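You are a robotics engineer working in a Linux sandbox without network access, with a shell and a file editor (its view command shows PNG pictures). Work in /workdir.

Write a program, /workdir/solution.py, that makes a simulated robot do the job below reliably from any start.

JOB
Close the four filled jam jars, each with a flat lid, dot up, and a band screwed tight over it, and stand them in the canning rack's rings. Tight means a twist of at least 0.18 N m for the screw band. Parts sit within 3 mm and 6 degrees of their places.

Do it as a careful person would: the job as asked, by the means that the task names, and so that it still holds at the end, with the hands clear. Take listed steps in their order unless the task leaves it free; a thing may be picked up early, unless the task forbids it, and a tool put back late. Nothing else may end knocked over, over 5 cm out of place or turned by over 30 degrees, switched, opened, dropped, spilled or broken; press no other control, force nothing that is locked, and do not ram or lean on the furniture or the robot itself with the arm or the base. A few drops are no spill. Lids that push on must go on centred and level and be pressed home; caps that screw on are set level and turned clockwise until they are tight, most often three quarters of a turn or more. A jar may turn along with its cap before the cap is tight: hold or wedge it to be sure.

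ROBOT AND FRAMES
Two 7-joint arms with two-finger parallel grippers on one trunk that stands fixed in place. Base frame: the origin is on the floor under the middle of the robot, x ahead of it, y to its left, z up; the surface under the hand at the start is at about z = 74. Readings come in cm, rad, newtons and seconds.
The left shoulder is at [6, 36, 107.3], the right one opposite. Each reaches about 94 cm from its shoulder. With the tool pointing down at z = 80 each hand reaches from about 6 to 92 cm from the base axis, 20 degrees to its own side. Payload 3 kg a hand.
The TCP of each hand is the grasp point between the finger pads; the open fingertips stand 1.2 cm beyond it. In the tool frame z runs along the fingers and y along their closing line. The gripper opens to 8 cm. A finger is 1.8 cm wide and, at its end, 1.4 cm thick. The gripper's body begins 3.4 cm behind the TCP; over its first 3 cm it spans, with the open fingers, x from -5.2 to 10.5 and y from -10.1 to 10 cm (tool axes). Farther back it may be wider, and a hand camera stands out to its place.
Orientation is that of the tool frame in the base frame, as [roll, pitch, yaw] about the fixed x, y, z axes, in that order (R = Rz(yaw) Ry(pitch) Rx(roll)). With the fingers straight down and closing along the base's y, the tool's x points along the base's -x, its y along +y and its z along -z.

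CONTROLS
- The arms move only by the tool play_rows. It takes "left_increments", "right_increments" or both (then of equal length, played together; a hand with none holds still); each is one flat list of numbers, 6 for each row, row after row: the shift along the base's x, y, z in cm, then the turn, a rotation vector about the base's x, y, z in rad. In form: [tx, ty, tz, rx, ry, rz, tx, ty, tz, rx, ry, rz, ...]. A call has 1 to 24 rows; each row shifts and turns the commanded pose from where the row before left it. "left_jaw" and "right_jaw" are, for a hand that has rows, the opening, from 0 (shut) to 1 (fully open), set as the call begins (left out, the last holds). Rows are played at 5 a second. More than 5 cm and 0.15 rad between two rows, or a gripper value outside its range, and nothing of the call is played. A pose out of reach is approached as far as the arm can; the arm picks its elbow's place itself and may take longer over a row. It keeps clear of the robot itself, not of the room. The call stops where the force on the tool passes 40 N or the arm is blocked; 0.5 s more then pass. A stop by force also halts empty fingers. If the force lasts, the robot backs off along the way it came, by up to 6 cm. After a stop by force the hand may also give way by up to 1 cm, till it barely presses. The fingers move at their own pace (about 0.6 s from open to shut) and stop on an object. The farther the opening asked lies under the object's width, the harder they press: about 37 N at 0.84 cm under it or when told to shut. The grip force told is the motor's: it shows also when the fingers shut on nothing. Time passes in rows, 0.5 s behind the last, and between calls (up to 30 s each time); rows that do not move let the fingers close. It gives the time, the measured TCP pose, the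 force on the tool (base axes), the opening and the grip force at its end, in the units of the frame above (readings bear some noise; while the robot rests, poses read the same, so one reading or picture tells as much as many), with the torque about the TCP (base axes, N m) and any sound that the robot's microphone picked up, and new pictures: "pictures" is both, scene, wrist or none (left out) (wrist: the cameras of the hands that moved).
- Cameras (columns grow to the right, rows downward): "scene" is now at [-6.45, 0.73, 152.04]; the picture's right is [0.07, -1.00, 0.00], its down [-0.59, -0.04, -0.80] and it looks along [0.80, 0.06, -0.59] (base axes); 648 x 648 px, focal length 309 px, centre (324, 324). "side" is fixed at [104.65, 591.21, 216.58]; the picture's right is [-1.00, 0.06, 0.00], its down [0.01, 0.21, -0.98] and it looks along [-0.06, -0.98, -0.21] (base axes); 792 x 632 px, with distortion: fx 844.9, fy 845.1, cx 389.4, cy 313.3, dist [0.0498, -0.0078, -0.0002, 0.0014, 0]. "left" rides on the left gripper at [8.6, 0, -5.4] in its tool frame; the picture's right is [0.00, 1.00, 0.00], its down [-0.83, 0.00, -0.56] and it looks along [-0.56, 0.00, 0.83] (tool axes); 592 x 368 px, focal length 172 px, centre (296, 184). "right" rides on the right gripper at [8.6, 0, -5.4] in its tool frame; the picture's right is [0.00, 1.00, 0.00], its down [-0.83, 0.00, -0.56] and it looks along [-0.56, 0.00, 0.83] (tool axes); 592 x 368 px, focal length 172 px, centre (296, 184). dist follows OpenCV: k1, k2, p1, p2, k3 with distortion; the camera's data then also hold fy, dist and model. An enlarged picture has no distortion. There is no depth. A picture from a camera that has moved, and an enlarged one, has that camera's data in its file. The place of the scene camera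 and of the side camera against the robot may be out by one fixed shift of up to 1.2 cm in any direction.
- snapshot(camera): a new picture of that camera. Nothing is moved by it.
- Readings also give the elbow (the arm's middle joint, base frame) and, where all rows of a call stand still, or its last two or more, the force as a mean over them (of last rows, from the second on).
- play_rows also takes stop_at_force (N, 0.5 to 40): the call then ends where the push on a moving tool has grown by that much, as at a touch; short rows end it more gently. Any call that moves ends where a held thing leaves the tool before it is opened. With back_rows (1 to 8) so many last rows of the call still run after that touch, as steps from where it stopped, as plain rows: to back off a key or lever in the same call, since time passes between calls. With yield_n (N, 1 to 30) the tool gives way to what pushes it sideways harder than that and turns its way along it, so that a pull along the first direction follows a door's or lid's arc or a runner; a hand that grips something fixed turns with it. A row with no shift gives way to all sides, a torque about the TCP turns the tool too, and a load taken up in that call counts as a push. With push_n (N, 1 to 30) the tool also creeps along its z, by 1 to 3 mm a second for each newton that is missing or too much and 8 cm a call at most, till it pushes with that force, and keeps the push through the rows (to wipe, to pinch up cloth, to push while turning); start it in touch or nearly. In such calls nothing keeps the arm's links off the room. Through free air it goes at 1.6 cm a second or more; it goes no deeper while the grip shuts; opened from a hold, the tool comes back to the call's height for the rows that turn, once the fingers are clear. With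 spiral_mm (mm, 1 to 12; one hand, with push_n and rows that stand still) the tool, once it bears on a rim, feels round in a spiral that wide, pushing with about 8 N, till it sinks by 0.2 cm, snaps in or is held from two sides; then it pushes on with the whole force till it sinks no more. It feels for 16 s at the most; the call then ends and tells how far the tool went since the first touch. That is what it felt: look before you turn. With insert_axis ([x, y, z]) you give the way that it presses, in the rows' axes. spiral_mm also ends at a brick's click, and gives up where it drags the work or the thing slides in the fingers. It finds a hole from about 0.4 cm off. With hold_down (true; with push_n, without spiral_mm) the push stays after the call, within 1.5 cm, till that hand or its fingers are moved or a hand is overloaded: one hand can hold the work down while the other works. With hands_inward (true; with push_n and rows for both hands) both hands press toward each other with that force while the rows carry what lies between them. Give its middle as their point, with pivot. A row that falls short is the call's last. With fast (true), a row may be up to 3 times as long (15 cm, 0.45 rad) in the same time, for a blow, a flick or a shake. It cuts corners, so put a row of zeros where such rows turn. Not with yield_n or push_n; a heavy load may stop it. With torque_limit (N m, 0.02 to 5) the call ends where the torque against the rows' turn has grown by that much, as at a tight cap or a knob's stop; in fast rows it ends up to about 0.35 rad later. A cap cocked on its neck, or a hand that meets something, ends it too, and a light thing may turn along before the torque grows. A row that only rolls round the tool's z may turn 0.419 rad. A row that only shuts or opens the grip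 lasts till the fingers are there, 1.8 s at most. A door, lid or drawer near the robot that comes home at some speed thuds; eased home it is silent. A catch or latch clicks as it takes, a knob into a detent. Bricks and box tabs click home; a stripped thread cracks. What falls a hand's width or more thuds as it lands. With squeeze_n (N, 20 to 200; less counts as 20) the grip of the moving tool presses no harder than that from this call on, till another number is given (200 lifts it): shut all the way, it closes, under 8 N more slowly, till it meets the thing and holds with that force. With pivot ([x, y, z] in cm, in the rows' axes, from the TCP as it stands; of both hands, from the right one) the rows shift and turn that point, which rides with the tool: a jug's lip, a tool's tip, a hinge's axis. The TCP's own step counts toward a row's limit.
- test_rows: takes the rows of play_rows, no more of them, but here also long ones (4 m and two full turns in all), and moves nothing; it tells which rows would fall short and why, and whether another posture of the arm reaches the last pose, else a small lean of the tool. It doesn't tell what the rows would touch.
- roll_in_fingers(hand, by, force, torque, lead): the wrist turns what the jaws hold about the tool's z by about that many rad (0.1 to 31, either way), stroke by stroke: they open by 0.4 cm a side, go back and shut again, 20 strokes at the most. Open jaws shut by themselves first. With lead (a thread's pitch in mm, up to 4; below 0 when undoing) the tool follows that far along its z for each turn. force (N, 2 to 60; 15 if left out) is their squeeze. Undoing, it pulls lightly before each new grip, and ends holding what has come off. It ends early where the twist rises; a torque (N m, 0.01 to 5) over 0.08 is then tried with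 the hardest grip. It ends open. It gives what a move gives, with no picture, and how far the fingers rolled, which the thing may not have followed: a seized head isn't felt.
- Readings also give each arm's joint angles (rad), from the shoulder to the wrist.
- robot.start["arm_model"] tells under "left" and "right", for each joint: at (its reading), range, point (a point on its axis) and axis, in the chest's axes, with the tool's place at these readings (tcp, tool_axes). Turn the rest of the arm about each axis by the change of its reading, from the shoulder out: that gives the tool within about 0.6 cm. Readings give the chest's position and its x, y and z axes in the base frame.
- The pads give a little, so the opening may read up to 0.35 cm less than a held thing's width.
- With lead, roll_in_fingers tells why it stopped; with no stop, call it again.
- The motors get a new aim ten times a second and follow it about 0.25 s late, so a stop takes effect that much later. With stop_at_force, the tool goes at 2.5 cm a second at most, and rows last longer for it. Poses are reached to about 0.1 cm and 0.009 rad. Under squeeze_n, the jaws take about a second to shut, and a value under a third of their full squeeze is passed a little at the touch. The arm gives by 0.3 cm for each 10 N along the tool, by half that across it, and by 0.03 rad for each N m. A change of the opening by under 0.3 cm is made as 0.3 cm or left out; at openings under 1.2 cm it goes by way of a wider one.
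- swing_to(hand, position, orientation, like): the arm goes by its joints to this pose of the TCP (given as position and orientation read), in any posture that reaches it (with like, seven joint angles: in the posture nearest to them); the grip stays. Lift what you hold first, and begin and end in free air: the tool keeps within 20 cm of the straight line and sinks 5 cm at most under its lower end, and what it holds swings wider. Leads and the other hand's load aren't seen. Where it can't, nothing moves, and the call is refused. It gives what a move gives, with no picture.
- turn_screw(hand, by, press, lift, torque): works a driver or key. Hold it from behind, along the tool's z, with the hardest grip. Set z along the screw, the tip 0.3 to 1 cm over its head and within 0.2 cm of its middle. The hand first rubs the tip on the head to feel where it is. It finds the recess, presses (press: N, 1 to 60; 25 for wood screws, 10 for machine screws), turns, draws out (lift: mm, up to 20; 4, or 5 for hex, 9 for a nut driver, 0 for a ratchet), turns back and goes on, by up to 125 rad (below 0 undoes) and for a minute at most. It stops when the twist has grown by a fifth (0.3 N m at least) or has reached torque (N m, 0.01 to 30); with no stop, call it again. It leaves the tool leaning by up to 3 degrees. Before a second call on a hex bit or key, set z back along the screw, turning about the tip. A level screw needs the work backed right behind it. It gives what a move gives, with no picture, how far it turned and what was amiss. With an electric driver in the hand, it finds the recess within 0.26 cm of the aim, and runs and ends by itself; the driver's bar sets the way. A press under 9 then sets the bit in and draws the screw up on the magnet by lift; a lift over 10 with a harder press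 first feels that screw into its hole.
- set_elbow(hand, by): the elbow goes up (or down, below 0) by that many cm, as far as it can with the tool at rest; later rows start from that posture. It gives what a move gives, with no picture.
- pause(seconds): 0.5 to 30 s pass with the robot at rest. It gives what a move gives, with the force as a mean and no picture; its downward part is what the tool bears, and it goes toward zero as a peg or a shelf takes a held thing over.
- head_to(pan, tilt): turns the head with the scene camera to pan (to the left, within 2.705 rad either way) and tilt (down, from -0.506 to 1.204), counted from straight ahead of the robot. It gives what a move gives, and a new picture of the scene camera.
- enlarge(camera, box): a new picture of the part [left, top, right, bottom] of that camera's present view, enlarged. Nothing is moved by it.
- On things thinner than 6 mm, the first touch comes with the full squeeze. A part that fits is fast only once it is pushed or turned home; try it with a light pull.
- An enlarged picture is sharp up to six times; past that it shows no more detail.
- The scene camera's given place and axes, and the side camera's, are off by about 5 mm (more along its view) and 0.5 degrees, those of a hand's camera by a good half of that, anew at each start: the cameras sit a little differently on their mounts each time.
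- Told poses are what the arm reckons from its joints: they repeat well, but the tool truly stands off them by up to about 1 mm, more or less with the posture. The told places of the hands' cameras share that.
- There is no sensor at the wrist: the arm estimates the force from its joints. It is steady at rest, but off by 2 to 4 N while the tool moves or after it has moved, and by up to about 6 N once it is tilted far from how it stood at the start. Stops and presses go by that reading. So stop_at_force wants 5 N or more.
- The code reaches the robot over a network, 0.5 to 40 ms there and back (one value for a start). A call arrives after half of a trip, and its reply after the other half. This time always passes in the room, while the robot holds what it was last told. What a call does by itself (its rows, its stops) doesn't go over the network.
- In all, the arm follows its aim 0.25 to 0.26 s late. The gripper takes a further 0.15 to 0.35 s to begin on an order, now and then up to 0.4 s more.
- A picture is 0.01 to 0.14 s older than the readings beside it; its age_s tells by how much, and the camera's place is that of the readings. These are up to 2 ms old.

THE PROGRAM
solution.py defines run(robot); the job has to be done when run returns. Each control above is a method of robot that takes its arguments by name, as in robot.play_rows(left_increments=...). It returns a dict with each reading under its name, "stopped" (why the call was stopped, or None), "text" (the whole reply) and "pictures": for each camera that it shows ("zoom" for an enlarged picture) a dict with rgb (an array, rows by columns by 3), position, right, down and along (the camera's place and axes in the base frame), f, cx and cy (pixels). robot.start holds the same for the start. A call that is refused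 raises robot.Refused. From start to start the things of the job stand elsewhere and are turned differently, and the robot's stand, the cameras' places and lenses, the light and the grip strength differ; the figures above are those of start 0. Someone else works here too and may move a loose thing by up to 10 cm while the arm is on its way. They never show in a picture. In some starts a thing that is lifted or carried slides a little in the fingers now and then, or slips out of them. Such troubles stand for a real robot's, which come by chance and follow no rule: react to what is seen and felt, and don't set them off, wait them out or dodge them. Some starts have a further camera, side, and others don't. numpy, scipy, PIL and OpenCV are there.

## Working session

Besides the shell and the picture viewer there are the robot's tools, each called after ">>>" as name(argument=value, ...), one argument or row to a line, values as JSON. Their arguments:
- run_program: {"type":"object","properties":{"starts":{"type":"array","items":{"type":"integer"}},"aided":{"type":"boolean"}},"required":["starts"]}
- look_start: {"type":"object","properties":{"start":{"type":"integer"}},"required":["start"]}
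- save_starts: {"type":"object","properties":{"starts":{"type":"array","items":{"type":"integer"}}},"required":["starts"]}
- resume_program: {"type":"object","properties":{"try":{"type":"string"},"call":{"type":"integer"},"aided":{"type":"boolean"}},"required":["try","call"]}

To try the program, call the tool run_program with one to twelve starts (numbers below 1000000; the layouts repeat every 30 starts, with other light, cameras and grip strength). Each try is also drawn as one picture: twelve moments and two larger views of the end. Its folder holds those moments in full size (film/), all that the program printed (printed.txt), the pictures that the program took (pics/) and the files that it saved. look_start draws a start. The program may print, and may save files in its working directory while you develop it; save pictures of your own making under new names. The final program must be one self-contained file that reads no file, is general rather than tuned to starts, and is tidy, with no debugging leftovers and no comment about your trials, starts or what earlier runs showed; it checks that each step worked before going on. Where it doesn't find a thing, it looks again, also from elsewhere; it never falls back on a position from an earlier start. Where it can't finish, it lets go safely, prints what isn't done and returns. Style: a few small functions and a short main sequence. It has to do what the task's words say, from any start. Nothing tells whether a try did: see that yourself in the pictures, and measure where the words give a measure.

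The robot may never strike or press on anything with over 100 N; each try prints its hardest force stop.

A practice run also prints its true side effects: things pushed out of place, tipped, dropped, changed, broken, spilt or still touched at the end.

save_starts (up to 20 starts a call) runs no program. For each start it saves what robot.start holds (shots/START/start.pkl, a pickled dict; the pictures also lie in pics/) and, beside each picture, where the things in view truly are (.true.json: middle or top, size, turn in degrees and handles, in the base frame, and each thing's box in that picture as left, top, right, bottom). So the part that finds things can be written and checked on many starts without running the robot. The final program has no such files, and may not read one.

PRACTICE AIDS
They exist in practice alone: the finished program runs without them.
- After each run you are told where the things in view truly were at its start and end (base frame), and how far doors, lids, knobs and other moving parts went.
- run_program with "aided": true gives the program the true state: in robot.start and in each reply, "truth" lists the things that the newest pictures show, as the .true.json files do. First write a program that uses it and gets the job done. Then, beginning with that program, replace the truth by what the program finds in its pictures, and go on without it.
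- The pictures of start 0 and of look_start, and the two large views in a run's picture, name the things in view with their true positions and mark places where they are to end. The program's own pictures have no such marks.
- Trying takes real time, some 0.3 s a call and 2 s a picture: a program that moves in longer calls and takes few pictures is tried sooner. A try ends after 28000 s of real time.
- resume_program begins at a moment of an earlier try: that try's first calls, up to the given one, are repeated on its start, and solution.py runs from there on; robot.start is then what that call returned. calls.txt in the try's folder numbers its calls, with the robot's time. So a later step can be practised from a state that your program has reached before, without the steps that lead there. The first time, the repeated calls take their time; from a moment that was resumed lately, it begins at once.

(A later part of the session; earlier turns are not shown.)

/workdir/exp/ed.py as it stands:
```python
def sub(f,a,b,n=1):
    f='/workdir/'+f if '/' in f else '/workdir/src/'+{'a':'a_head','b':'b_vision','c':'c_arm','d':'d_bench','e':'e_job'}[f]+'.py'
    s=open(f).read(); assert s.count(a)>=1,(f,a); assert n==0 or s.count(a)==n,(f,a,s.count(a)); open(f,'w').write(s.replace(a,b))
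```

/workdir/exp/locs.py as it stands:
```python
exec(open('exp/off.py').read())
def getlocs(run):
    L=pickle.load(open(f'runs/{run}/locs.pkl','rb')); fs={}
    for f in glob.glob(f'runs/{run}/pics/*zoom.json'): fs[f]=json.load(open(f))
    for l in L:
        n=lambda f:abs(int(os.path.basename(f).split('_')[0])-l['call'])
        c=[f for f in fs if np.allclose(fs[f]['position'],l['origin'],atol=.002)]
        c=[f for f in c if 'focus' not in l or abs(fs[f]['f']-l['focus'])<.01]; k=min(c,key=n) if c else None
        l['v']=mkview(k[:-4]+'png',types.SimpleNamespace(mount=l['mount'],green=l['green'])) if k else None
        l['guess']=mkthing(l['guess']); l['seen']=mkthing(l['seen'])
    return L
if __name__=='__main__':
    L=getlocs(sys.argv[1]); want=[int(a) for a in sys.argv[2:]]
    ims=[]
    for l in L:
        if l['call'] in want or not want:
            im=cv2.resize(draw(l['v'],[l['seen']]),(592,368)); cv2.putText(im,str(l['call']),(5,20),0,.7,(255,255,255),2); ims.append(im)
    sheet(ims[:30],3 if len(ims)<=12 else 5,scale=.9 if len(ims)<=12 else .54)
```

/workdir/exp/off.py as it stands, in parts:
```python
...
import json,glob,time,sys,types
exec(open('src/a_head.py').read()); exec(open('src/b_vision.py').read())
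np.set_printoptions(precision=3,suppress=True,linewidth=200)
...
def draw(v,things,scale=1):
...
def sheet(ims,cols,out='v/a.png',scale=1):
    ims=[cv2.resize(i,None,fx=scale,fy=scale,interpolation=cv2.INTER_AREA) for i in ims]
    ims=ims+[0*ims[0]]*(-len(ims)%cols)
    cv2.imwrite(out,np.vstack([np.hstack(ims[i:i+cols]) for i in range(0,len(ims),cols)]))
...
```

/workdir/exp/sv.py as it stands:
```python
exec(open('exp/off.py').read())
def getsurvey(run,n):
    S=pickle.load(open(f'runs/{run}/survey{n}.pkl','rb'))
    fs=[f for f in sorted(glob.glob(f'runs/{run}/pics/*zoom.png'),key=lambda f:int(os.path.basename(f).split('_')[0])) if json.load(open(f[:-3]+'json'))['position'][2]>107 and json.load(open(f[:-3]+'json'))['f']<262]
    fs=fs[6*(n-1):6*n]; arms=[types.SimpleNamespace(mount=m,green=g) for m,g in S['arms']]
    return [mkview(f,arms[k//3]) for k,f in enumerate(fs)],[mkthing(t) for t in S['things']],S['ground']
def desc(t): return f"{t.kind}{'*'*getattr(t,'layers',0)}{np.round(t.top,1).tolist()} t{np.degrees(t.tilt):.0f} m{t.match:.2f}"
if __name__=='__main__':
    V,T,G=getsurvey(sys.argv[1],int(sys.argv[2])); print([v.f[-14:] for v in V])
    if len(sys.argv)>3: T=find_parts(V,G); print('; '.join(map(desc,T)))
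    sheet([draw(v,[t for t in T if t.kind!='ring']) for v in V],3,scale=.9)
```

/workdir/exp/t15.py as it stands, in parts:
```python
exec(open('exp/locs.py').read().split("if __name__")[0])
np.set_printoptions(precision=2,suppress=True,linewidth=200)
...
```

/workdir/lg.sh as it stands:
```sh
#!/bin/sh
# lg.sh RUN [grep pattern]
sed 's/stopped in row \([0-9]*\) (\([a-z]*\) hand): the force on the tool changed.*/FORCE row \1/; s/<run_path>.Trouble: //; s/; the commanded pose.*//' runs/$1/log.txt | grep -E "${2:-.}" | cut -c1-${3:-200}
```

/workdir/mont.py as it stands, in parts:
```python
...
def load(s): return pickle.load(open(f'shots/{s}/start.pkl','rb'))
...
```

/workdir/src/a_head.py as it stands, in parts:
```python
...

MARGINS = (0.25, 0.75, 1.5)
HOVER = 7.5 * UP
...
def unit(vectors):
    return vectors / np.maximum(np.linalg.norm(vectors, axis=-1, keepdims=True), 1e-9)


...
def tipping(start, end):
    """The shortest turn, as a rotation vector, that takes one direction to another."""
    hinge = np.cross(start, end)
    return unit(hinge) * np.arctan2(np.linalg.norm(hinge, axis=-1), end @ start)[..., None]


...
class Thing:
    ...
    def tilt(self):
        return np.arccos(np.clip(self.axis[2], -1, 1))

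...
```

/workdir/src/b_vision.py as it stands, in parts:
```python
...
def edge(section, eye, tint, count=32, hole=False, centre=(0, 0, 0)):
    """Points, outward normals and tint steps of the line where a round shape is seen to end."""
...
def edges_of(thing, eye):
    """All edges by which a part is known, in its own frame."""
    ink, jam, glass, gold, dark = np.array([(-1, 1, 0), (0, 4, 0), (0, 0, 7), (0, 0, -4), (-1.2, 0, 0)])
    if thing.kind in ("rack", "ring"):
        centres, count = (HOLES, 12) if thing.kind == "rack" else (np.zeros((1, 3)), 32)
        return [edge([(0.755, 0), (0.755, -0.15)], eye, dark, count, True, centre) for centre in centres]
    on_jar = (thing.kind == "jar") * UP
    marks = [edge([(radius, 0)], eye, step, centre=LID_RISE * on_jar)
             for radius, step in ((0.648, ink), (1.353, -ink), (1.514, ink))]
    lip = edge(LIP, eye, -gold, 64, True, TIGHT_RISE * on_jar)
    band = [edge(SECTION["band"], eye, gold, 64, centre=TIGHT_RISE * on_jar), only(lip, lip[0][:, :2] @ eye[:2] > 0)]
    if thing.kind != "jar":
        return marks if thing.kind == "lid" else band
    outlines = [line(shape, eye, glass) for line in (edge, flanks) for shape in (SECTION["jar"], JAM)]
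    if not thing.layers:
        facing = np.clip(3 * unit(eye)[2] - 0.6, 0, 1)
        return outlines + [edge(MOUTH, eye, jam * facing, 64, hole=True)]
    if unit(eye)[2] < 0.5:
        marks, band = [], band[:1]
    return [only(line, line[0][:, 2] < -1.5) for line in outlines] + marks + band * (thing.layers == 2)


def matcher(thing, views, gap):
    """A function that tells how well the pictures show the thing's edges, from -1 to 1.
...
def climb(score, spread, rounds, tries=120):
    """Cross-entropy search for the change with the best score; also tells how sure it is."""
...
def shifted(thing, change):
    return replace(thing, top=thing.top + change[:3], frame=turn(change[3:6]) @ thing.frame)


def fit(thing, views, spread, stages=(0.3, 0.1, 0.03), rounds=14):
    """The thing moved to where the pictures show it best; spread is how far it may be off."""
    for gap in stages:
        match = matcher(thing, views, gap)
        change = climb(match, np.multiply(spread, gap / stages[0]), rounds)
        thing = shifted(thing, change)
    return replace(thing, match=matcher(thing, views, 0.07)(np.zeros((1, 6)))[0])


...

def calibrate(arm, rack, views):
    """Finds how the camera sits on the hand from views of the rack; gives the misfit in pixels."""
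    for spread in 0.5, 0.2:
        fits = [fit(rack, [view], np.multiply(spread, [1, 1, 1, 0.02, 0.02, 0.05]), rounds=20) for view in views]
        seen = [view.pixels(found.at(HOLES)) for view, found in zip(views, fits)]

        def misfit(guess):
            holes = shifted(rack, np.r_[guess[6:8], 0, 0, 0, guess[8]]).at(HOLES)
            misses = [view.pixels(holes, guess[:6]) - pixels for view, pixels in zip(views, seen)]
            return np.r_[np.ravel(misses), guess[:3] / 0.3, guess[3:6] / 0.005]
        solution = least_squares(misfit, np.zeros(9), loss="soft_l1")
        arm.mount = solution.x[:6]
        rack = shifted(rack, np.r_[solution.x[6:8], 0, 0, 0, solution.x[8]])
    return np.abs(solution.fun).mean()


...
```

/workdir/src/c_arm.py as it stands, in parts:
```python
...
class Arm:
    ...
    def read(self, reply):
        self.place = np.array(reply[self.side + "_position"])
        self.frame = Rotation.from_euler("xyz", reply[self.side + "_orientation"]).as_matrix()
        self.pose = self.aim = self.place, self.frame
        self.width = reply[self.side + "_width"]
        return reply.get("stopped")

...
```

View /workdir/v/b.png

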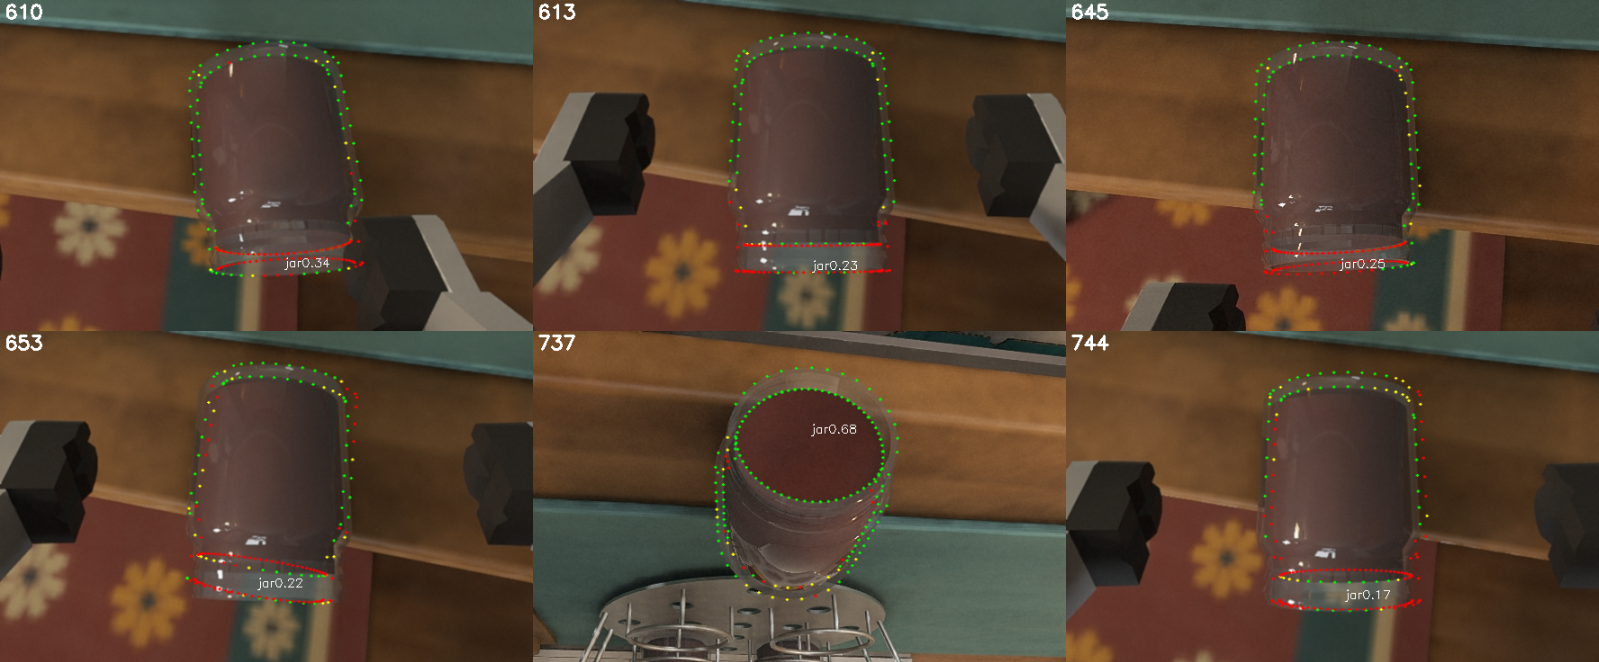

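View /workdir/v/a.png

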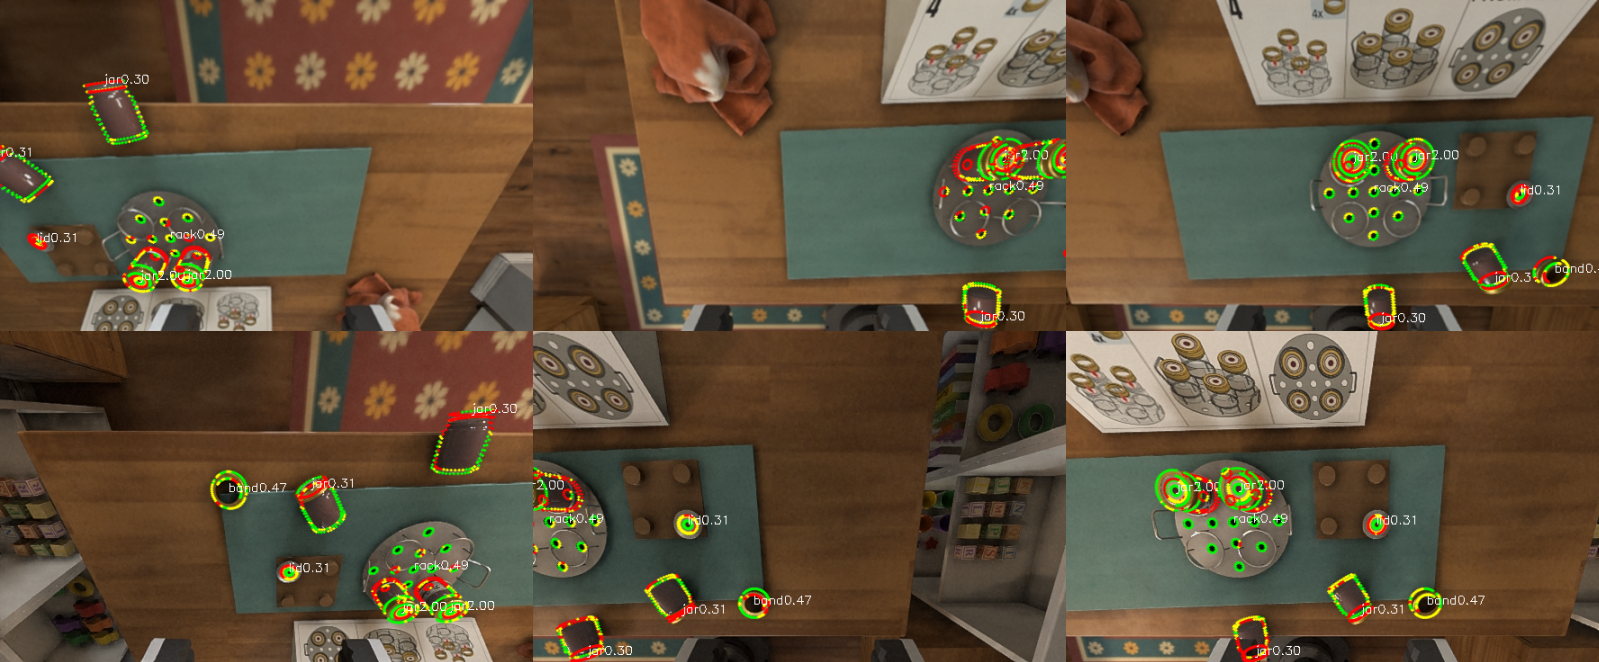

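```bash
cd /workdir && cat > /tmp/e3.py <<'E'
exec(open('exp/ed.py').read())
sub('b','''        facing = np.clip(3 * unit(eye)[2] - 0.6, 0, 1)
        return outlines + [edge(MOUTH, eye, jam * facing, 64, hole=True)]
''','''        return outlines + [edge(MOUTH, eye, jam, 64, hole=True)] * int(unit(eye)[2] > 0.35)
''')
s=open('src/b_vision.py').read()
i=s.index("def fit(");j=s.index("def calibrate")
s=s[:i]+'''def fit(thing, views, spread, stages=(0.3, 0.1, 0.03), rounds=14, guess=None):
    """The thing moved to where the pictures show it best; spread is how far it may be off.

    Where the pictures leave a doubt, it stays near the guess, if one is given.
    """
    for gap in stages:
        match = matcher(thing, views, gap)
        change = climb(lambda changes: match(changes) - strain(thing, guess, changes),
                       np.multiply(spread, gap / stages[0]), rounds)
        thing = shifted(thing, change)
    return replace(thing, match=matcher(thing, views, 0.07)(np.zeros((1, 6)))[0])


def strain(thing, guess, changes=0):
    if guess is None:
        return 0
    known, spread = guess
    offset = np.r_[thing.top - known.top, tipping(known.axis, thing.axis)]
    return CAUTION * np.square((offset + changes) / np.maximum(spread, 0.01)).sum(-1)


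def refit(thing, views, spread):
    """The better of a free fit and one that at first keeps the thing's height and tilt."""
    guess = thing, spread
    slid = fit(thing, views, np.multiply(spread, [1, 1, 0, 0, 0, 0]), (0.3, 0.1))
    fits = fit(thing, views, spread, guess=guess), fit(slid, views, np.divide(spread, 3), (0.1, 0.03), guess=guess)
    return max(fits, key=lambda found: found.match - strain(found, guess))


'''+s[j:]
open('src/b_vision.py','w').write(s)
sub('a',"MARGINS =","CAUTION = 0.01\nMARGINS =")
E
python3 /tmp/e3.py; cat > exp/t18.py <<'E'
exec(open('exp/locs.py').read().split("if __name__")[0])
cv2.setNumThreads(1)
NAME={'jar':'jam jar','lid':'jar lid','band':'band'}; HH={'jar':3.4,'lid':.28,'band':.7}
R=[]
for run in sys.argv[2:]:
  prev=None
  for l in getlocs(run):
    g=l['guess']; sp=tuple(l['spread']); others=[]
    if prev and sp==ANY_WAY and tuple(prev['spread'])==ANY_WAY and np.allclose(prev['seen'].top,g.top): others=[prev['v']]
    prev=l
    if g.kind=='ring' or not l['v'] or None in others: continue
    tr=[x for x in l['truth'] if NAME[g.kind] in x['name']]
    if not tr: continue
    c=lambda t:t.top-HH[t.kind]*t.axis
    x=min(tr,key=lambda x:np.linalg.norm(c(g)-x['centre']))
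    if np.linalg.norm(c(g)-x['centre'])>3 or x['tilt']>120: continue
    cat=('pick2' if others else 'pick1') if sp==ANY_WAY else 'base' if sp==LEVEL else ('hand' if g.top[2]>85 else 'post') if sp==IN_HAND else 'screw'
    if cat=='pick1' or (g.kind!='jar' and hash(l['call'])%3): continue
    out=[l['seen']]
    for CAUTION in (.004,.015): out.append(refit(g,[l['v']]+others,sp))
    if cat=='base': out[1]=refit(replace(g,top=np.r_[g.top[:2],81.6]),[l['v']],IN_PLANE)
    R.append(dict(run=run,call=l['call'],cat=f"{g.kind}{g.layers} {cat}"+' lying'*(x['tilt']>60),err=np.array([np.r_[c(t)-x['centre'],np.degrees(t.tilt)-x['tilt'],t.match] for t in out])))
  pickle.dump(R,open(sys.argv[1],'wb'))
E
cat > exp/t18r.py <<'E'
import pickle,sys,numpy as np
np.set_printoptions(precision=2,suppress=True,linewidth=200)
R=[r for f in sys.argv[1:] for r in pickle.load(open(f,'rb'))]
for cat in sorted({r['cat'] for r in R}):
    E=np.array([r['err'] for r in R if r['cat']==cat]); xy=np.linalg.norm(E[...,:2],axis=-1)
    print(cat.ljust(17),len(E),'xy rms',np.sqrt((xy**2).mean(0)),'max',xy.max(0),'z max',abs(E[...,2]).max(0),'tilt rms',np.sqrt((E[...,3]**2).mean(0)).round(1),'max',abs(E[...,3]).max(0).round(1),'m',E[...,4].min(0))
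E
export OMP_NUM_THREADS=1; time (python3 exp/t18.py /tmp/r1.pkl 018_start{6,10,25,20} & python3 exp/t18.py /tmp/r2.pkl 018_start{16,3,28,17}; wait); python3 exp/t18r.py /tmp/r1.pkl /tmp/r2.pkl
```

```text
band0 hand        15 xy rms [0.11 0.11 0.11] max [0.21 0.2  0.2 ] z max [0.07 0.07 0.08] tilt rms [0.7 0.8 0.7] max [1.9 1.9 1.9] m [0.72 0.73 0.73]
band0 pick2       15 xy rms [0.1 0.1 0.1] max [0.16 0.2  0.16] z max [0.09 0.15 0.09] tilt rms [1.8 2.  1.9] max [2.7 3.4 3.6] m [0.82 0.82 0.82]
band0 post        5 xy rms [0.14 0.14 0.14] max [0.22 0.22 0.22] z max [0.16 0.12 0.13] tilt rms [1.1 1.2 1.1] max [1.7 1.6 1.5] m [0.85 0.85 0.85]
band0 screw       49 xy rms [0.09 0.08 0.07] max [0.17 0.17 0.16] z max [0.14 0.11 0.1 ] tilt rms [1.2 0.8 0.5] max [2.5 1.8 1.1] m [0.79 0.79 0.79]
jar0 base         29 xy rms [0.09 0.08 0.08] max [0.2  0.15 0.14] z max [0.42 0.   0.13] tilt rms [0. 0. 0.] max [0. 0. 0.] m [0.48 0.47 0.5 ]
jar0 hand         34 xy rms [0.16 0.14 0.14] max [0.59 0.34 0.27] z max [1.61 2.01 0.52] tilt rms [2.9 1.6 1. ] max [11.6  6.2  2.6] m [0.38 0.44 0.22]
jar0 hand lying   2 xy rms [0.12 0.12 0.12] max [0.16 0.16 0.16] z max [0.09 0.09 0.08] tilt rms [0.4 1.  1.3] max [0.4 1.3 1.8] m [0.37 0.56 0.56]
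jar0 pick2        28 xy rms [0.34 0.32 0.32] max [1.67 1.57 1.55] z max [0.13 0.13 0.13] tilt rms [8. 8. 8.] max [42.2 42.2 42.3] m [0.21 0.22 0.22]
jar0 pick2 lying  19 xy rms [0.18 0.16 0.17] max [0.49 0.29 0.41] z max [0.34 0.31 0.37] tilt rms [16.  16.5 15.6] max [69.4 71.8 68.1] m [0.16 0.22 0.16]
jar0 post         31 xy rms [0.12 0.12 0.12] max [0.21 0.19 0.24] z max [0.5  0.47 0.17] tilt rms [1.  1.2 0.9] max [3.2 4.4 3.3] m [0.46 0.46 0.5 ]
jar0 post lying   2 xy rms [0.1 0.1 0.1] max [0.12 0.12 0.12] z max [0.04 0.04 0.04] tilt rms [0.3 0.3 0.2] max [0.4 0.3 0.2] m [0.4  0.62 0.62]
jar1 base         33 xy rms [0.15 0.16 0.15] max [0.5  0.54 0.52] z max [0.25 0.   0.14] tilt rms [0. 0. 0.] max [0. 0. 0.] m [0.6  0.58 0.59]
jar2 hand         28 xy rms [0.21 0.21 0.14] max [0.83 0.83 0.32] z max [0.26 0.26 0.14] tilt rms [1.5 1.4 1. ] max [4.6 4.5 2.5] m [0.26 0.26 0.26]
jar2 pick2        28 xy rms [0.15 0.15 0.16] max [0.49 0.54 0.56] z max [0.14 0.16 0.15] tilt rms [1.5 1.4 1.5] max [5.9 6.8 7. ] m [0.6  0.56 0.55]
jar2 post         27 xy rms [0.2  0.17 0.12] max [0.69 0.44 0.24] z max [0.14 0.14 0.14] tilt rms [2.7 2.  1. ] max [9.8 7.4 3.7] m [0.63 0.63 0.59]
lid0 hand         9 xy rms [0.09 0.09 0.09] max [0.14 0.15 0.13] z max [0.1  0.1  0.11] tilt rms [0.3 0.3 0.4] max [0.6 0.5 0.6] m [0.8 0.8 0.8]
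lid0 pick2        8 xy rms [0.1  0.1  0.09] max [0.19 0.19 0.18] z max [0.17 0.17 0.16] tilt rms [1.2 1.2 1.1] max [1.8 1.9 1.8] m [0.94 0.93 0.93]
lid0 post         9 xy rms [0.11 0.11 0.1 ] max [0.17 0.17 0.16] z max [0.08 0.07 0.05] tilt rms [0.2 0.2 0.2] max [0.3 0.3 0.3] m [0.95 0.95 0.95]
real	3m58.059s
user	7m27.233s
sys	0m13.320s
```

```bash
cd /workdir && python3 - <<'E'
import pickle,sys,numpy as np
np.set_printoptions(precision=2,suppress=True,linewidth=200)
R=[r for f in ('/tmp/r1.pkl','/tmp/r2.pkl') for r in pickle.load(open(f,'rb'))]
S=[r for r in R if r['cat'][:3]=='jar' and 'lying' not in r['cat'] and (abs(r['err'][:,3]).max()>4 or abs(r['err'][:,2]).max()>.45 or r['err'][:,4].min()<.4)]
for r in S: print(r['run'],r['call'],r['cat'],r['err'][0],r['err'][2])
exec(open('exp/locs.py').read().split("if __name__")[0])
ims=[]
for r in [r for r in S if 'post' not in r['cat']][:12]:
    l=[l for l in getlocs(r['run']) if l['call']==r['call']][0]; im=cv2.resize(draw(l['v'],[l['seen']]),(592,368)); cv2.putText(im,r['run'][9:]+' '+str(l['call']),(5,20),0,.7,(255,255,255),2); ims.append(im)
sheet(ims,4,scale=.68)
E
```

```text
018_start6 181 jar2 hand [ 0.12  0.26 -0.07  4.27  0.36] [0.22 0.1  0.14 2.47 0.35]
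018_start6 400 jar0 post [-0.16 -0.09  0.48  1.51  0.46] [-0.12 -0.03  0.15  3.26  0.5 ]
018_start10 230 jar2 hand [-0.05  0.07  0.12  0.47  0.38] [-0.07  0.05  0.1   0.35  0.56]
018_start10 756 jar0 hand [0.05 0.07 0.2  7.03 0.58] [-0.11 -0.02  0.19  2.6   0.54]
018_start10 895 jar0 hand [-0.04 -0.02 -0.01  0.64  0.38] [-0.04 -0.02 -0.01  0.55  0.44]
018_start25 520 jar0 pick2 [ -1.19  -1.18   0.02 -42.19   0.21] [ -1.11  -1.09  -0.05 -42.33   0.22]
018_start25 557 jar2 hand [0.   0.09 0.01 1.84 0.26] [-0.04  0.16  0.04  2.29  0.26]
018_start25 697 jar0 hand [-0.45 -0.38 -1.61 11.63  0.64] [-0.26  0.03 -0.52  0.59  0.22]
018_start16 348 jar2 pick2 [ 0.26  0.41 -0.12  5.9   0.61] [ 0.34  0.45 -0.15  6.95  0.62]
018_start16 366 jar2 post [-0.69  0.03 -0.07  9.8   0.64] [-0.03 -0.02  0.07  0.33  0.59]
018_start16 671 jar0 hand [0.   0.1  0.13 5.04 0.59] [-0.08  0.    0.17  2.28  0.58]
018_start3 804 jar2 hand [0.46 0.69 0.26 4.56 0.39] [0.16 0.27 0.02 2.3  0.37]
018_start28 186 jar2 hand [ 0.06  0.24 -0.04 -0.83  0.34] [ 0.06  0.24 -0.04 -0.87  0.34]
018_start28 388 jar0 hand [0.   0.06 0.08 4.93 0.57] [-0.11 -0.01  0.08  1.67  0.55]
018_start28 395 jar0 post [0.04 0.07 0.5  1.9  0.48] [-0.08 -0.03 -0.13  0.77  0.55]
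018_start28 614 jar0 post [ 0.02 -0.06  0.31  2.09  0.49] [-0.02 -0.03 -0.16  0.08  0.52]
018_start28 732 jar2 hand [-0.04  0.42 -0.1   2.97  0.38] [0.05 0.16 0.06 0.56 0.4 ]
018_start17 328 jar2 pick2 [-0.2  -0.16  0.01  4.41  0.61] [-0.09 -0.13 -0.    2.78  0.55]
018_start17 345 jar2 post [-0.38 -0.25 -0.03  7.85  0.65] [-0.2  -0.03  0.01  3.69  0.64]
```

View /workdir/v/a.png

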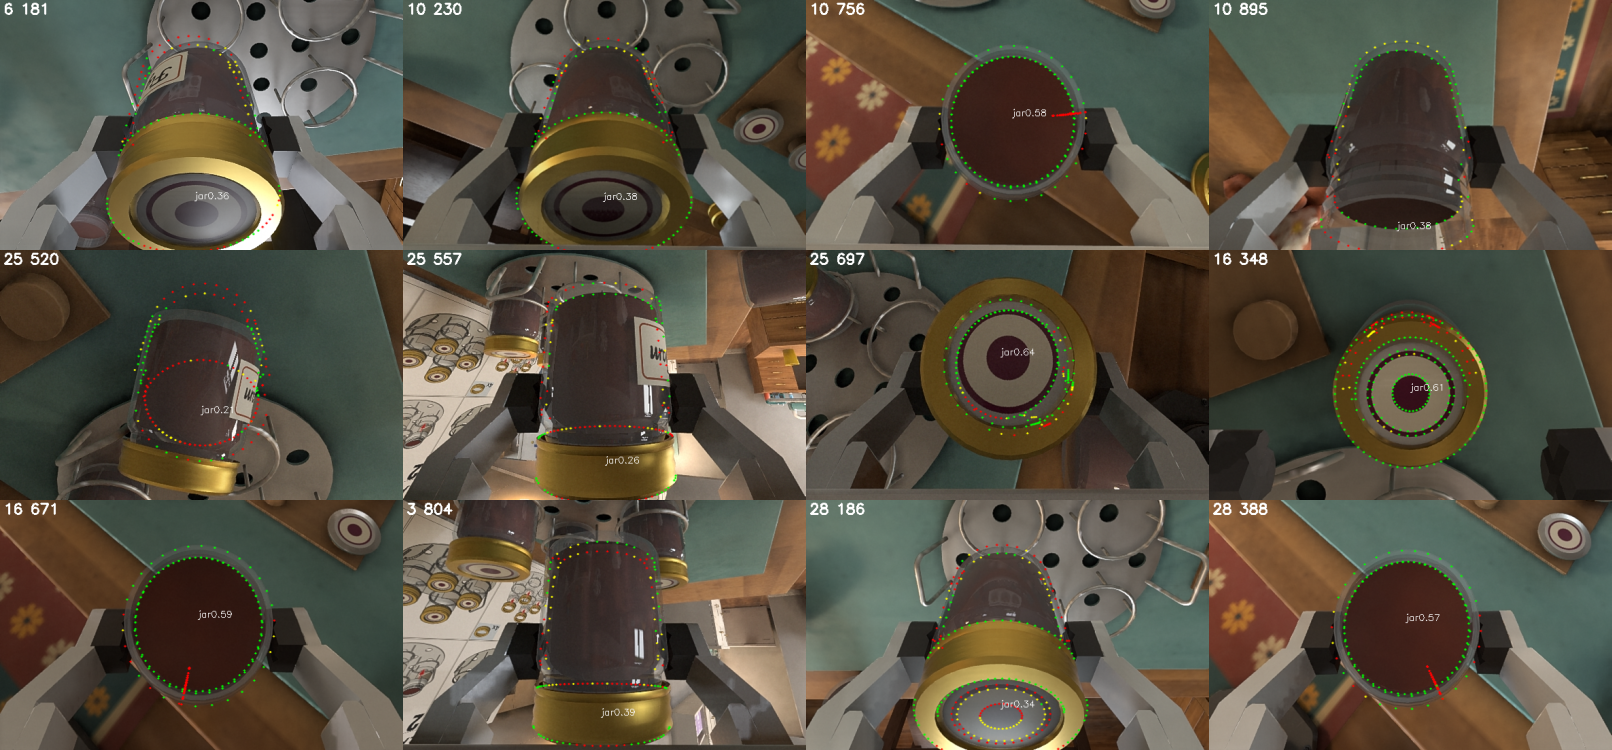

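```bash
cd /workdir && ./lg.sh 018_start16 '^\[(68[0-9]|69[0-9]|7[0-5][0-9]) ' 420 | sed 's/ d \[[^]]*\]//'; echo; ./lg.sh 018_start27 '^\[(12[0-9]|15[0-9]|1[678][0-9]) ' 130 | sed 's/ d \[[^]]*\]//' | head -20;  ./lg.sh 018_start27 '^\[(10[0-9]|11[0-9]) ' 150 | sed 's/ d \[[^]]*\]//'
```

```text
[703 t1466] SURVEY rack [80.33  7.06 75.5 ] 0.39 jar**[84.65, 11.42, 82.39] t0.0 m2.00; jar**[75.89, 2.61, 82.4] t0.0 m2.00; jar**[84.63, 2.66, 82.42] t0.0 m2.00; jar[70.8, -6.07, 81.75] t1.2 m0.68; lid[79.17, -17.44, 77.09] t0.6 m0.31; band[63.88, -26.7, 76.19] t0.0 m0.40
[704 t1466] PICK lid[79.17, -17.44, 77.09] t0.6 m0.31 right lean 0 to [70.8  -6.07 81.88] score 10.0
[706 t1494]    seen lid[79.18, -17.45, 77.09] t0.1 m0.95  | err [-0.02, 0.05, 0.11] t0
[709 t1495]    seen lid[78.98, -17.72, 77.42] t2.7 m0.65  | err [-0.23, -0.22, 0.44] t0
[715 t1504]   held right w 4.55 lean 0 at [ 79.04 -17.75  77.74] miss [ 0.06 -0.03  0.07]
[716 t1506]    play_rows {} stopped in row 4 (right hand): the held thing left the tool
[716 t1506] TROUBLE the right arm was stopped: stopped in row 4 (right hand): the held thing left the tool
[716 t1506] LETGO right [ 79.12 -17.74  89.83] 3.62 the right arm was stopped: stopped in row 4 (right hand): the held thing left th
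[741 t1551] SURVEY rack [80.37  7.06 75.5 ] 0.38 jar**[84.7, 11.44, 82.31] t0.0 m2.00; jar**[75.93, 2.58, 82.47] t0.0 m2.00; jar**[84.66, 2.64, 82.45] t0.0 m2.00; jar[70.82, -6.07, 81.75] t0.6 m0.69; lid[89.61, 50.77, 75.63] t18.8 m0.21; band[63.87, -26.61, 76.26] t0.0 m0.43
[741 t1551] TROUBLE there is no lid to be had

[120 t211]    seen jar*[67.29, 12.25, 81.65] t0.0 m0.82  | err [-0.01, 0.05, 0.05] t0
[121 t211]    seen band[67.32, 12.1, 89.93] t0.8 m0.84  | err [-0.08, 0.1, 0.03] t0
[126 t221]   felt True [67.35 12.31 82.99] sank 0.82 F [-0.5, -0.8, 1.4]
[129 t224]    seen band[67.05, 12.07, 82.97] t23.4 m0.14  | err [-0.72, -6.71, 6.82] t180
[129 t224] TROUBLE a band is not where it was
[129 t224] LETGO left [67.36 12.28 90.5 ] 6.62 a band is not where it was
[152 t265] SURVEY rack [75.39 -3.02 75.5 ] 0.64 jar*[67.4, 12.26, 81.68] t0.0 m1.00; jar[74.18, 25.67, 81.68] t0.4 m0.70; jar[95.0
[153 t265] PICK jar*[67.4, 12.26, 81.68] t0.0 m1.00 left lean 0 to [66.  10.  81.6] score 14.1
[155 t288]    seen jar*[67.29, 12.34, 81.6] t0.7 m0.84  | err [0.02, 0.11, 0.0] t0
[158 t290]    seen jar*[67.22, 12.4, 81.66] t0.8 m0.81  | err [-0.04, 0.17, 0.06] t0
[163 t298]   held left w 5.29 lean 0 at [67.23 12.3  79.44] miss [ 0.01 -0.1  -0.02]
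[166 t300]    seen jar*[65.98, 9.99, 89.02] t0.5 m0.55  | err [-0.02, 0.16, 0.02] t0
[170 t309]   felt True [66.09  9.94 79.48] sank 1.08 F [-1.1, -0.1, -1.1]
[173 t312]    seen jar*[66.1, 10.01, 81.58] t0.7 m0.83  | err [0.02, 0.16, -0.02] t0
[180 t318] PICK band[67.7, 18.96, 75.9] t0.0 m0.46 left lean 0 to [66.  10.  82.5] score 8.6
[182 t321]    seen band[67.77, 19.03, 76.15] t2.9 m0.61  | err [0.2, 0.01, -0.05] t180
[185 t322]    seen band[67.59, 19.17, 76.48] t1.4 m0.63  | err [0.0, 0.18, 0.28] t180
[100 t187]    seen lid[67.48, 12.06, 81.82] t0.4 m0.96  | err [0.08, -0.04, -0.06] t0
[107 t193] PICK band[59.94, -16.49, 76.55] t0.0 m0.63 left lean 0 to [67.38 12.16 82.5 ] score 10.0
[109 t197]    seen band[59.9, -16.32, 76.28] t1.2 m0.86  | err [0.0, 0.2, 0.08] t0
[112 t199]    seen band[59.88, -16.29, 76.29] t1.8 m0.83  | err [-0.0, 0.22, 0.09] t0
[117 t207]   held left w 5.26 lean 0 at [ 59.88 -16.23  76.53] miss [-0.    0.06  0.11]
```

```bash
cd /workdir && python3 - <<'E'
import re,glob,pickle,numpy as np
out=[]
for d in sorted(glob.glob('runs/018*')):
    L=open(d+'/log.txt').read().split('\n'); held=None
    for i,l in enumerate(L):
        if 'PICK' in l: kind=l.split('PICK ')[1][:4]
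        if 'felt' in l and kind=='band' and 'seen band' in ' '.join(L[i-3:i]):
            m=re.search(r'felt (\w+) \[(.*?)\] sank (\S+)',l); nxt=[x for x in L[i+1:i+4] if 'seen' in x or 'TROUBLE' in x or 'spiral' in x][0]
            out.append((float(m.group(3)),'S' if 'spiral' in nxt else 'T' if 'TROUB' in nxt else '' if ' t0' in nxt[-4:] else 'X'))
print(' '.join(f'{a}{b}' for a,b in sorted(out)))
E
python3 exp/sv.py 018_start16 11
```

```text
0.05S 0.13S 0.18S 0.47S 0.47S 0.49S 0.5S 0.53S 0.56S 0.56S 0.57S 0.82X 0.83 0.85X 0.87 0.9 0.93 0.94 0.94 0.94 0.95 0.95 0.96 0.96 0.96 0.98 0.98 0.99 1.0 1.01 1.01 1.02 1.02 1.03 1.03 1.05 1.05 1.05 1.05 1.05 1.06 1.06 1.06 1.06 1.07 1.07 1.07 1.09 1.1 1.11 1.13 1.18 1.26X 1.53T 1.54T
['s/841_zoom.png', 's/844_zoom.png', 's/846_zoom.png', 's/851_zoom.png', 's/854_zoom.png', 's/856_zoom.png']
```

View /workdir/v/a.png

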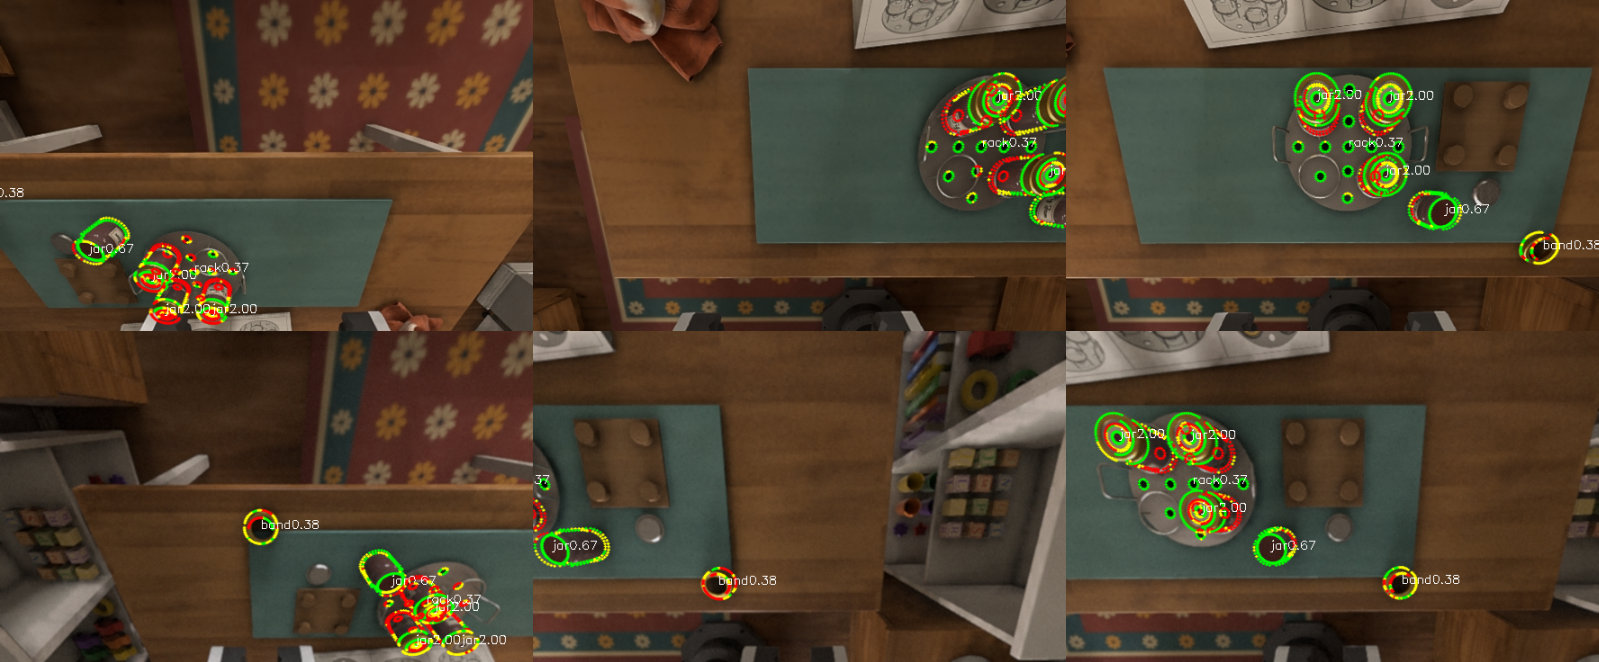

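```bash
cd /workdir && cat > solution.py <<'E'
import numpy as np
Z=[0]*6
def show(tag,r):
    t=[x for x in r.get('truth',[]) if np.linalg.norm(np.array(x['centre'][:2])-[67,12])<9 and x['name'][-3:] in('and','lid','jar')]
    print(tag,r['left_position'],r['left_width'],r['left_contact_force'],[(x['centre'],x['tilt']) for x in t],r['stopped'] or '')
def run(robot):
    def P(tag,rows,**k): show(tag,robot.play_rows(left_increments=rows,pictures='wrist',**k))
    P('still',Z); robot.enlarge(camera='left',box=[196,130,396,330])
    P('open',Z*3,left_jaw=6.66/8); robot.enlarge(camera='left',box=[196,130,396,330])
    P('still',Z*3)
    for i in range(3): P('up',[0,0,.7,0,0,0]+Z)
    robot.enlarge(camera='left',box=[196,130,396,330])
E
./lg.sh 018_start27 '^\[9[4-6][0-9] ' 150 | sed 's/ d \[[^]]*\]//'; ./lg.sh 018_start27 '^\[10[4-6][0-9] ' 150 | sed 's/ d \[[^]]*\]//'; ./lg.sh 018_start3 . 170 | grep -B6 -A5 'TROUBLE the right arm was stopped: stopped in row 3'| sed 's/ d \[[^]]*\]//'
```

```text
[945 t1917]   held left w 5.22 lean 17 at [64.53 17.54 76.51] miss [0.01 0.03 0.1 ]
[948 t1924]    seen jar*[66.34, 9.7, 81.75] t0.0 m0.68  | err [0.04, 0.1, 0.15] t0
[949 t1924]    seen band[67.5, 6.2, 89.97] t0.7 m0.95  | err [-0.09, 0.1, 0.07] t0
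[953 t1933]   felt True [66.46  9.34 82.94] sank 0.85 F [-1.9, 0.7, 1.1]
[956 t1936]    seen band[66.42, 9.19, 82.15] t6.8 m0.21  | err [3.49, -7.65, 5.96] t180
[956 t1936] TROUBLE a band is not where it was
[956 t1936] LETGO left [66.4   9.39 90.49] 6.62 a band is not where it was
[1041 t2168]    seen band[63.18, 16.48, 76.16] t20.0 m0.73  | err [0.25, -0.09, -0.0] t180
[1047 t2178]    seen band[63.06, 16.73, 75.98] t15.2 m0.57  | err [0.16, 0.08, -0.2] t180
[1052 t2187]   held left w 5.29 lean 17 at [63.11 16.97 76.57] miss [0.02 0.07 0.03]
[1055 t2194]    seen jar*[66.34, 9.67, 81.7] t0.0 m0.71  | err [0.04, 0.07, 0.1] t0
[1056 t2194]    seen band[67.68, 5.63, 88.64] t10.4 m0.49  | err [0.2, -0.7, -1.14] t165
[1061 t2204]   felt True [66.62 10.09 83.75] sank 1.26 F [-0.5, 1.7, 0.3]
[1064 t2207]    seen band[66.29, 10.19, 81.4] t5.3 m0.78  | err [0.09, -0.08, -1.8] t180
[1064 t2207] TROUBLE a band does not sit right
[1064 t2207] LETGO left [66.56 10.09 91.31] 6.62 a band does not sit right
[678 t1270] SURVEY rack [75.37  2.07 75.5 ] 0.38 jar**[70.94, 6.54, 82.35] t0.0 m2.00; jar**[79.7, 6.56, 82.41] t0.0 m2.00; jar**[79.76, -2.22, 82.4] t0.0 m2.00; jar*[66.
[679 t1270] PICK band[65.08, -29.63, 76.59] t0.0 m0.47 right lean 0 to [ 66.07 -10.56  82.5 ] score 10.0
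[681 t1294]    seen band[65.18, -29.78, 76.18] t1.6 m0.85  | err [0.06, 0.04, -0.02] t0
[684 t1296]    seen band[65.16, -29.78, 76.21] t1.7 m0.87  | err [0.04, 0.03, 0.01] t0
[689 t1304]   held right w 5.3 lean 9 at [ 65.14 -29.72  76.32] miss [-0.08 -0.02 -0.01]
[691 t1307]    play_rows {} stopped in row 3 (right hand): the held thing left the tool
[691 t1307] TROUBLE the right arm was stopped: stopped in row 3 (right hand): the held thing left the tool
[691 t1307] LETGO right [ 65.84 -19.72  90.12] 1.82 the right arm was stopped: stopped in row 3 (right hand): the held thing left th
[716 t1352] SURVEY rack [75.33  2.09 75.5 ] 0.41 jar**[70.94, 6.53, 82.34] t0.0 m2.00; jar**[79.77, -2.24, 82.35] t0.0 m2.00; jar**[79.69, 6.58, 82.4] t0.0 m2.00; jar*[66
[717 t1352] PICK band[65.41, -24.41, 76.39] t0.0 m0.43 right lean 0 to [ 66.05 -10.56  82.5 ] score 11.4
[719 t1381]    seen band[65.63, -24.3, 76.18] t1.5 m0.85  | err [0.11, 0.11, -0.02] t0
[722 t1383]    seen band[65.59, -24.34, 76.25] t1.8 m0.85  | err [0.07, 0.06, 0.05] t0
```

>>> resume_program(
  try="018_start27",
  call=126,
  aided=true,
)

```text
start 27: the program ran to its end; ended at 227 s after 9 calls; force stops 0; side effects: none; picture: runs/023_start27/film.png
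truly, at the start (base frame, cm): canning rack middle [75.2, -3.0, 77.2], turned -90.0 degrees; filled jam jar middle [85.7, 18.4, 78.2], turned -3.0 degrees; flat jar lid middle [82.0, -19.5, 76.7], turned -90.0 degrees; filled jam jar middle [91.6, 26.8, 76.6], turned 88.0 degrees; flat jar lid middle [82.0, -27.5, 76.7], turned -90.0 degrees; filled jam jar middle [54.2, 11.7, 76.7], turned 94.0 degrees; flat jar lid middle [74.0, -19.5, 76.7], turned -90.0 degrees; filled jam jar middle [74.1, 25.6, 78.2], turned 45.0 degrees; flat jar lid middle [74.0, -27.5, 76.7], turned -90.0 degrees; screw band middle [84.6, -38.9, 75.3], turned -120.0 degrees; screw band middle [59.9, -16.5, 75.5], turned -143.0 degrees; screw band middle [62.3, -30.1, 75.5], turned 158.0 degrees; screw band middle [65.1, -39.7, 75.4], turned -125.0 degrees; canning board middle [73.0, -3.0, 74.4], turned -90.0 degrees; lid stand middle [78.0, -23.5, 75.6], turned -90.0 degrees
truly, at the end (base frame, cm): canning rack middle [75.2, -3.0, 77.2], turned -90.0 degrees; filled jam jar middle [67.3, 12.2, 78.2], turned 77.0 degrees; flat jar lid middle [67.3, 12.2, 81.6], turned -61.0 degrees; filled jam jar middle [91.6, 26.8, 76.6], turned 88.0 degrees; flat jar lid middle [82.0, -27.5, 76.7], turned -90.0 degrees; filled jam jar middle [54.2, 11.7, 76.7], turned 94.0 degrees; flat jar lid middle [74.0, -19.5, 76.7], turned -90.0 degrees; filled jam jar middle [74.1, 25.6, 78.2], turned 45.0 degrees; flat jar lid middle [74.0, -27.5, 76.7], turned -90.0 degrees; screw band middle [84.6, -38.9, 75.3], turned -120.0 degrees; screw band middle [68.4, 19.0, 75.5], turned 105.0 degrees; screw band middle [62.3, -30.1, 75.5], turned 158.0 degrees; screw band middle [65.1, -39.7, 75.4], turned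 -125.0 degrees; canning board middle [73.0, -3.0, 74.4], turned -90.0 degrees; lid stand middle [78.0, -23.5, 75.6], turned -90.0 degrees; canning leaflet middle [99.4, -10.6, 87.3], turned -91.0 degrees
still [67.36, 12.32, 83.0] 5.22 [-0.4, -0.7, 1.2] [([67.3, 12.2, 78.2], 0), ([67.3, 12.1, 81.6], 0), ([67.4, 12.1, 82.0], 8)] 
open [67.37, 12.32, 83.0] 6.62 [-0.1, -0.5, 0.9] [([67.3, 12.2, 78.2], 0), ([67.3, 12.2, 81.6], 0), ([68.4, 19.0, 75.5], 180)] 
still [67.37, 12.32, 83.0] 6.62 [-0.2, -0.4, 1.0] [([67.3, 12.2, 78.2], 0), ([67.3, 12.2, 81.6], 0), ([68.4, 19.0, 75.5], 180)] 
up [67.38, 12.33, 83.7] 6.62 [-0.4, -0.1, -0.5] [([67.3, 12.2, 78.2], 0), ([67.3, 12.2, 81.6], 0), ([68.4, 19.0, 75.5], 180)] 
up [67.35, 12.32, 84.39] 6.62 [-0.5, -0.6, 0.0] [([67.3, 12.2, 78.2], 0), ([67.3, 12.2, 81.6], 0), ([68.4, 19.0, 75.5], 180)] 
up [67.36, 12.36, 85.12] 6.62 [-1.1, -0.4, -0.5] [([67.3, 12.2, 78.2], 0), ([67.3, 12.2, 81.6], 0), ([68.4, 19.0, 75.5], 180)]
```

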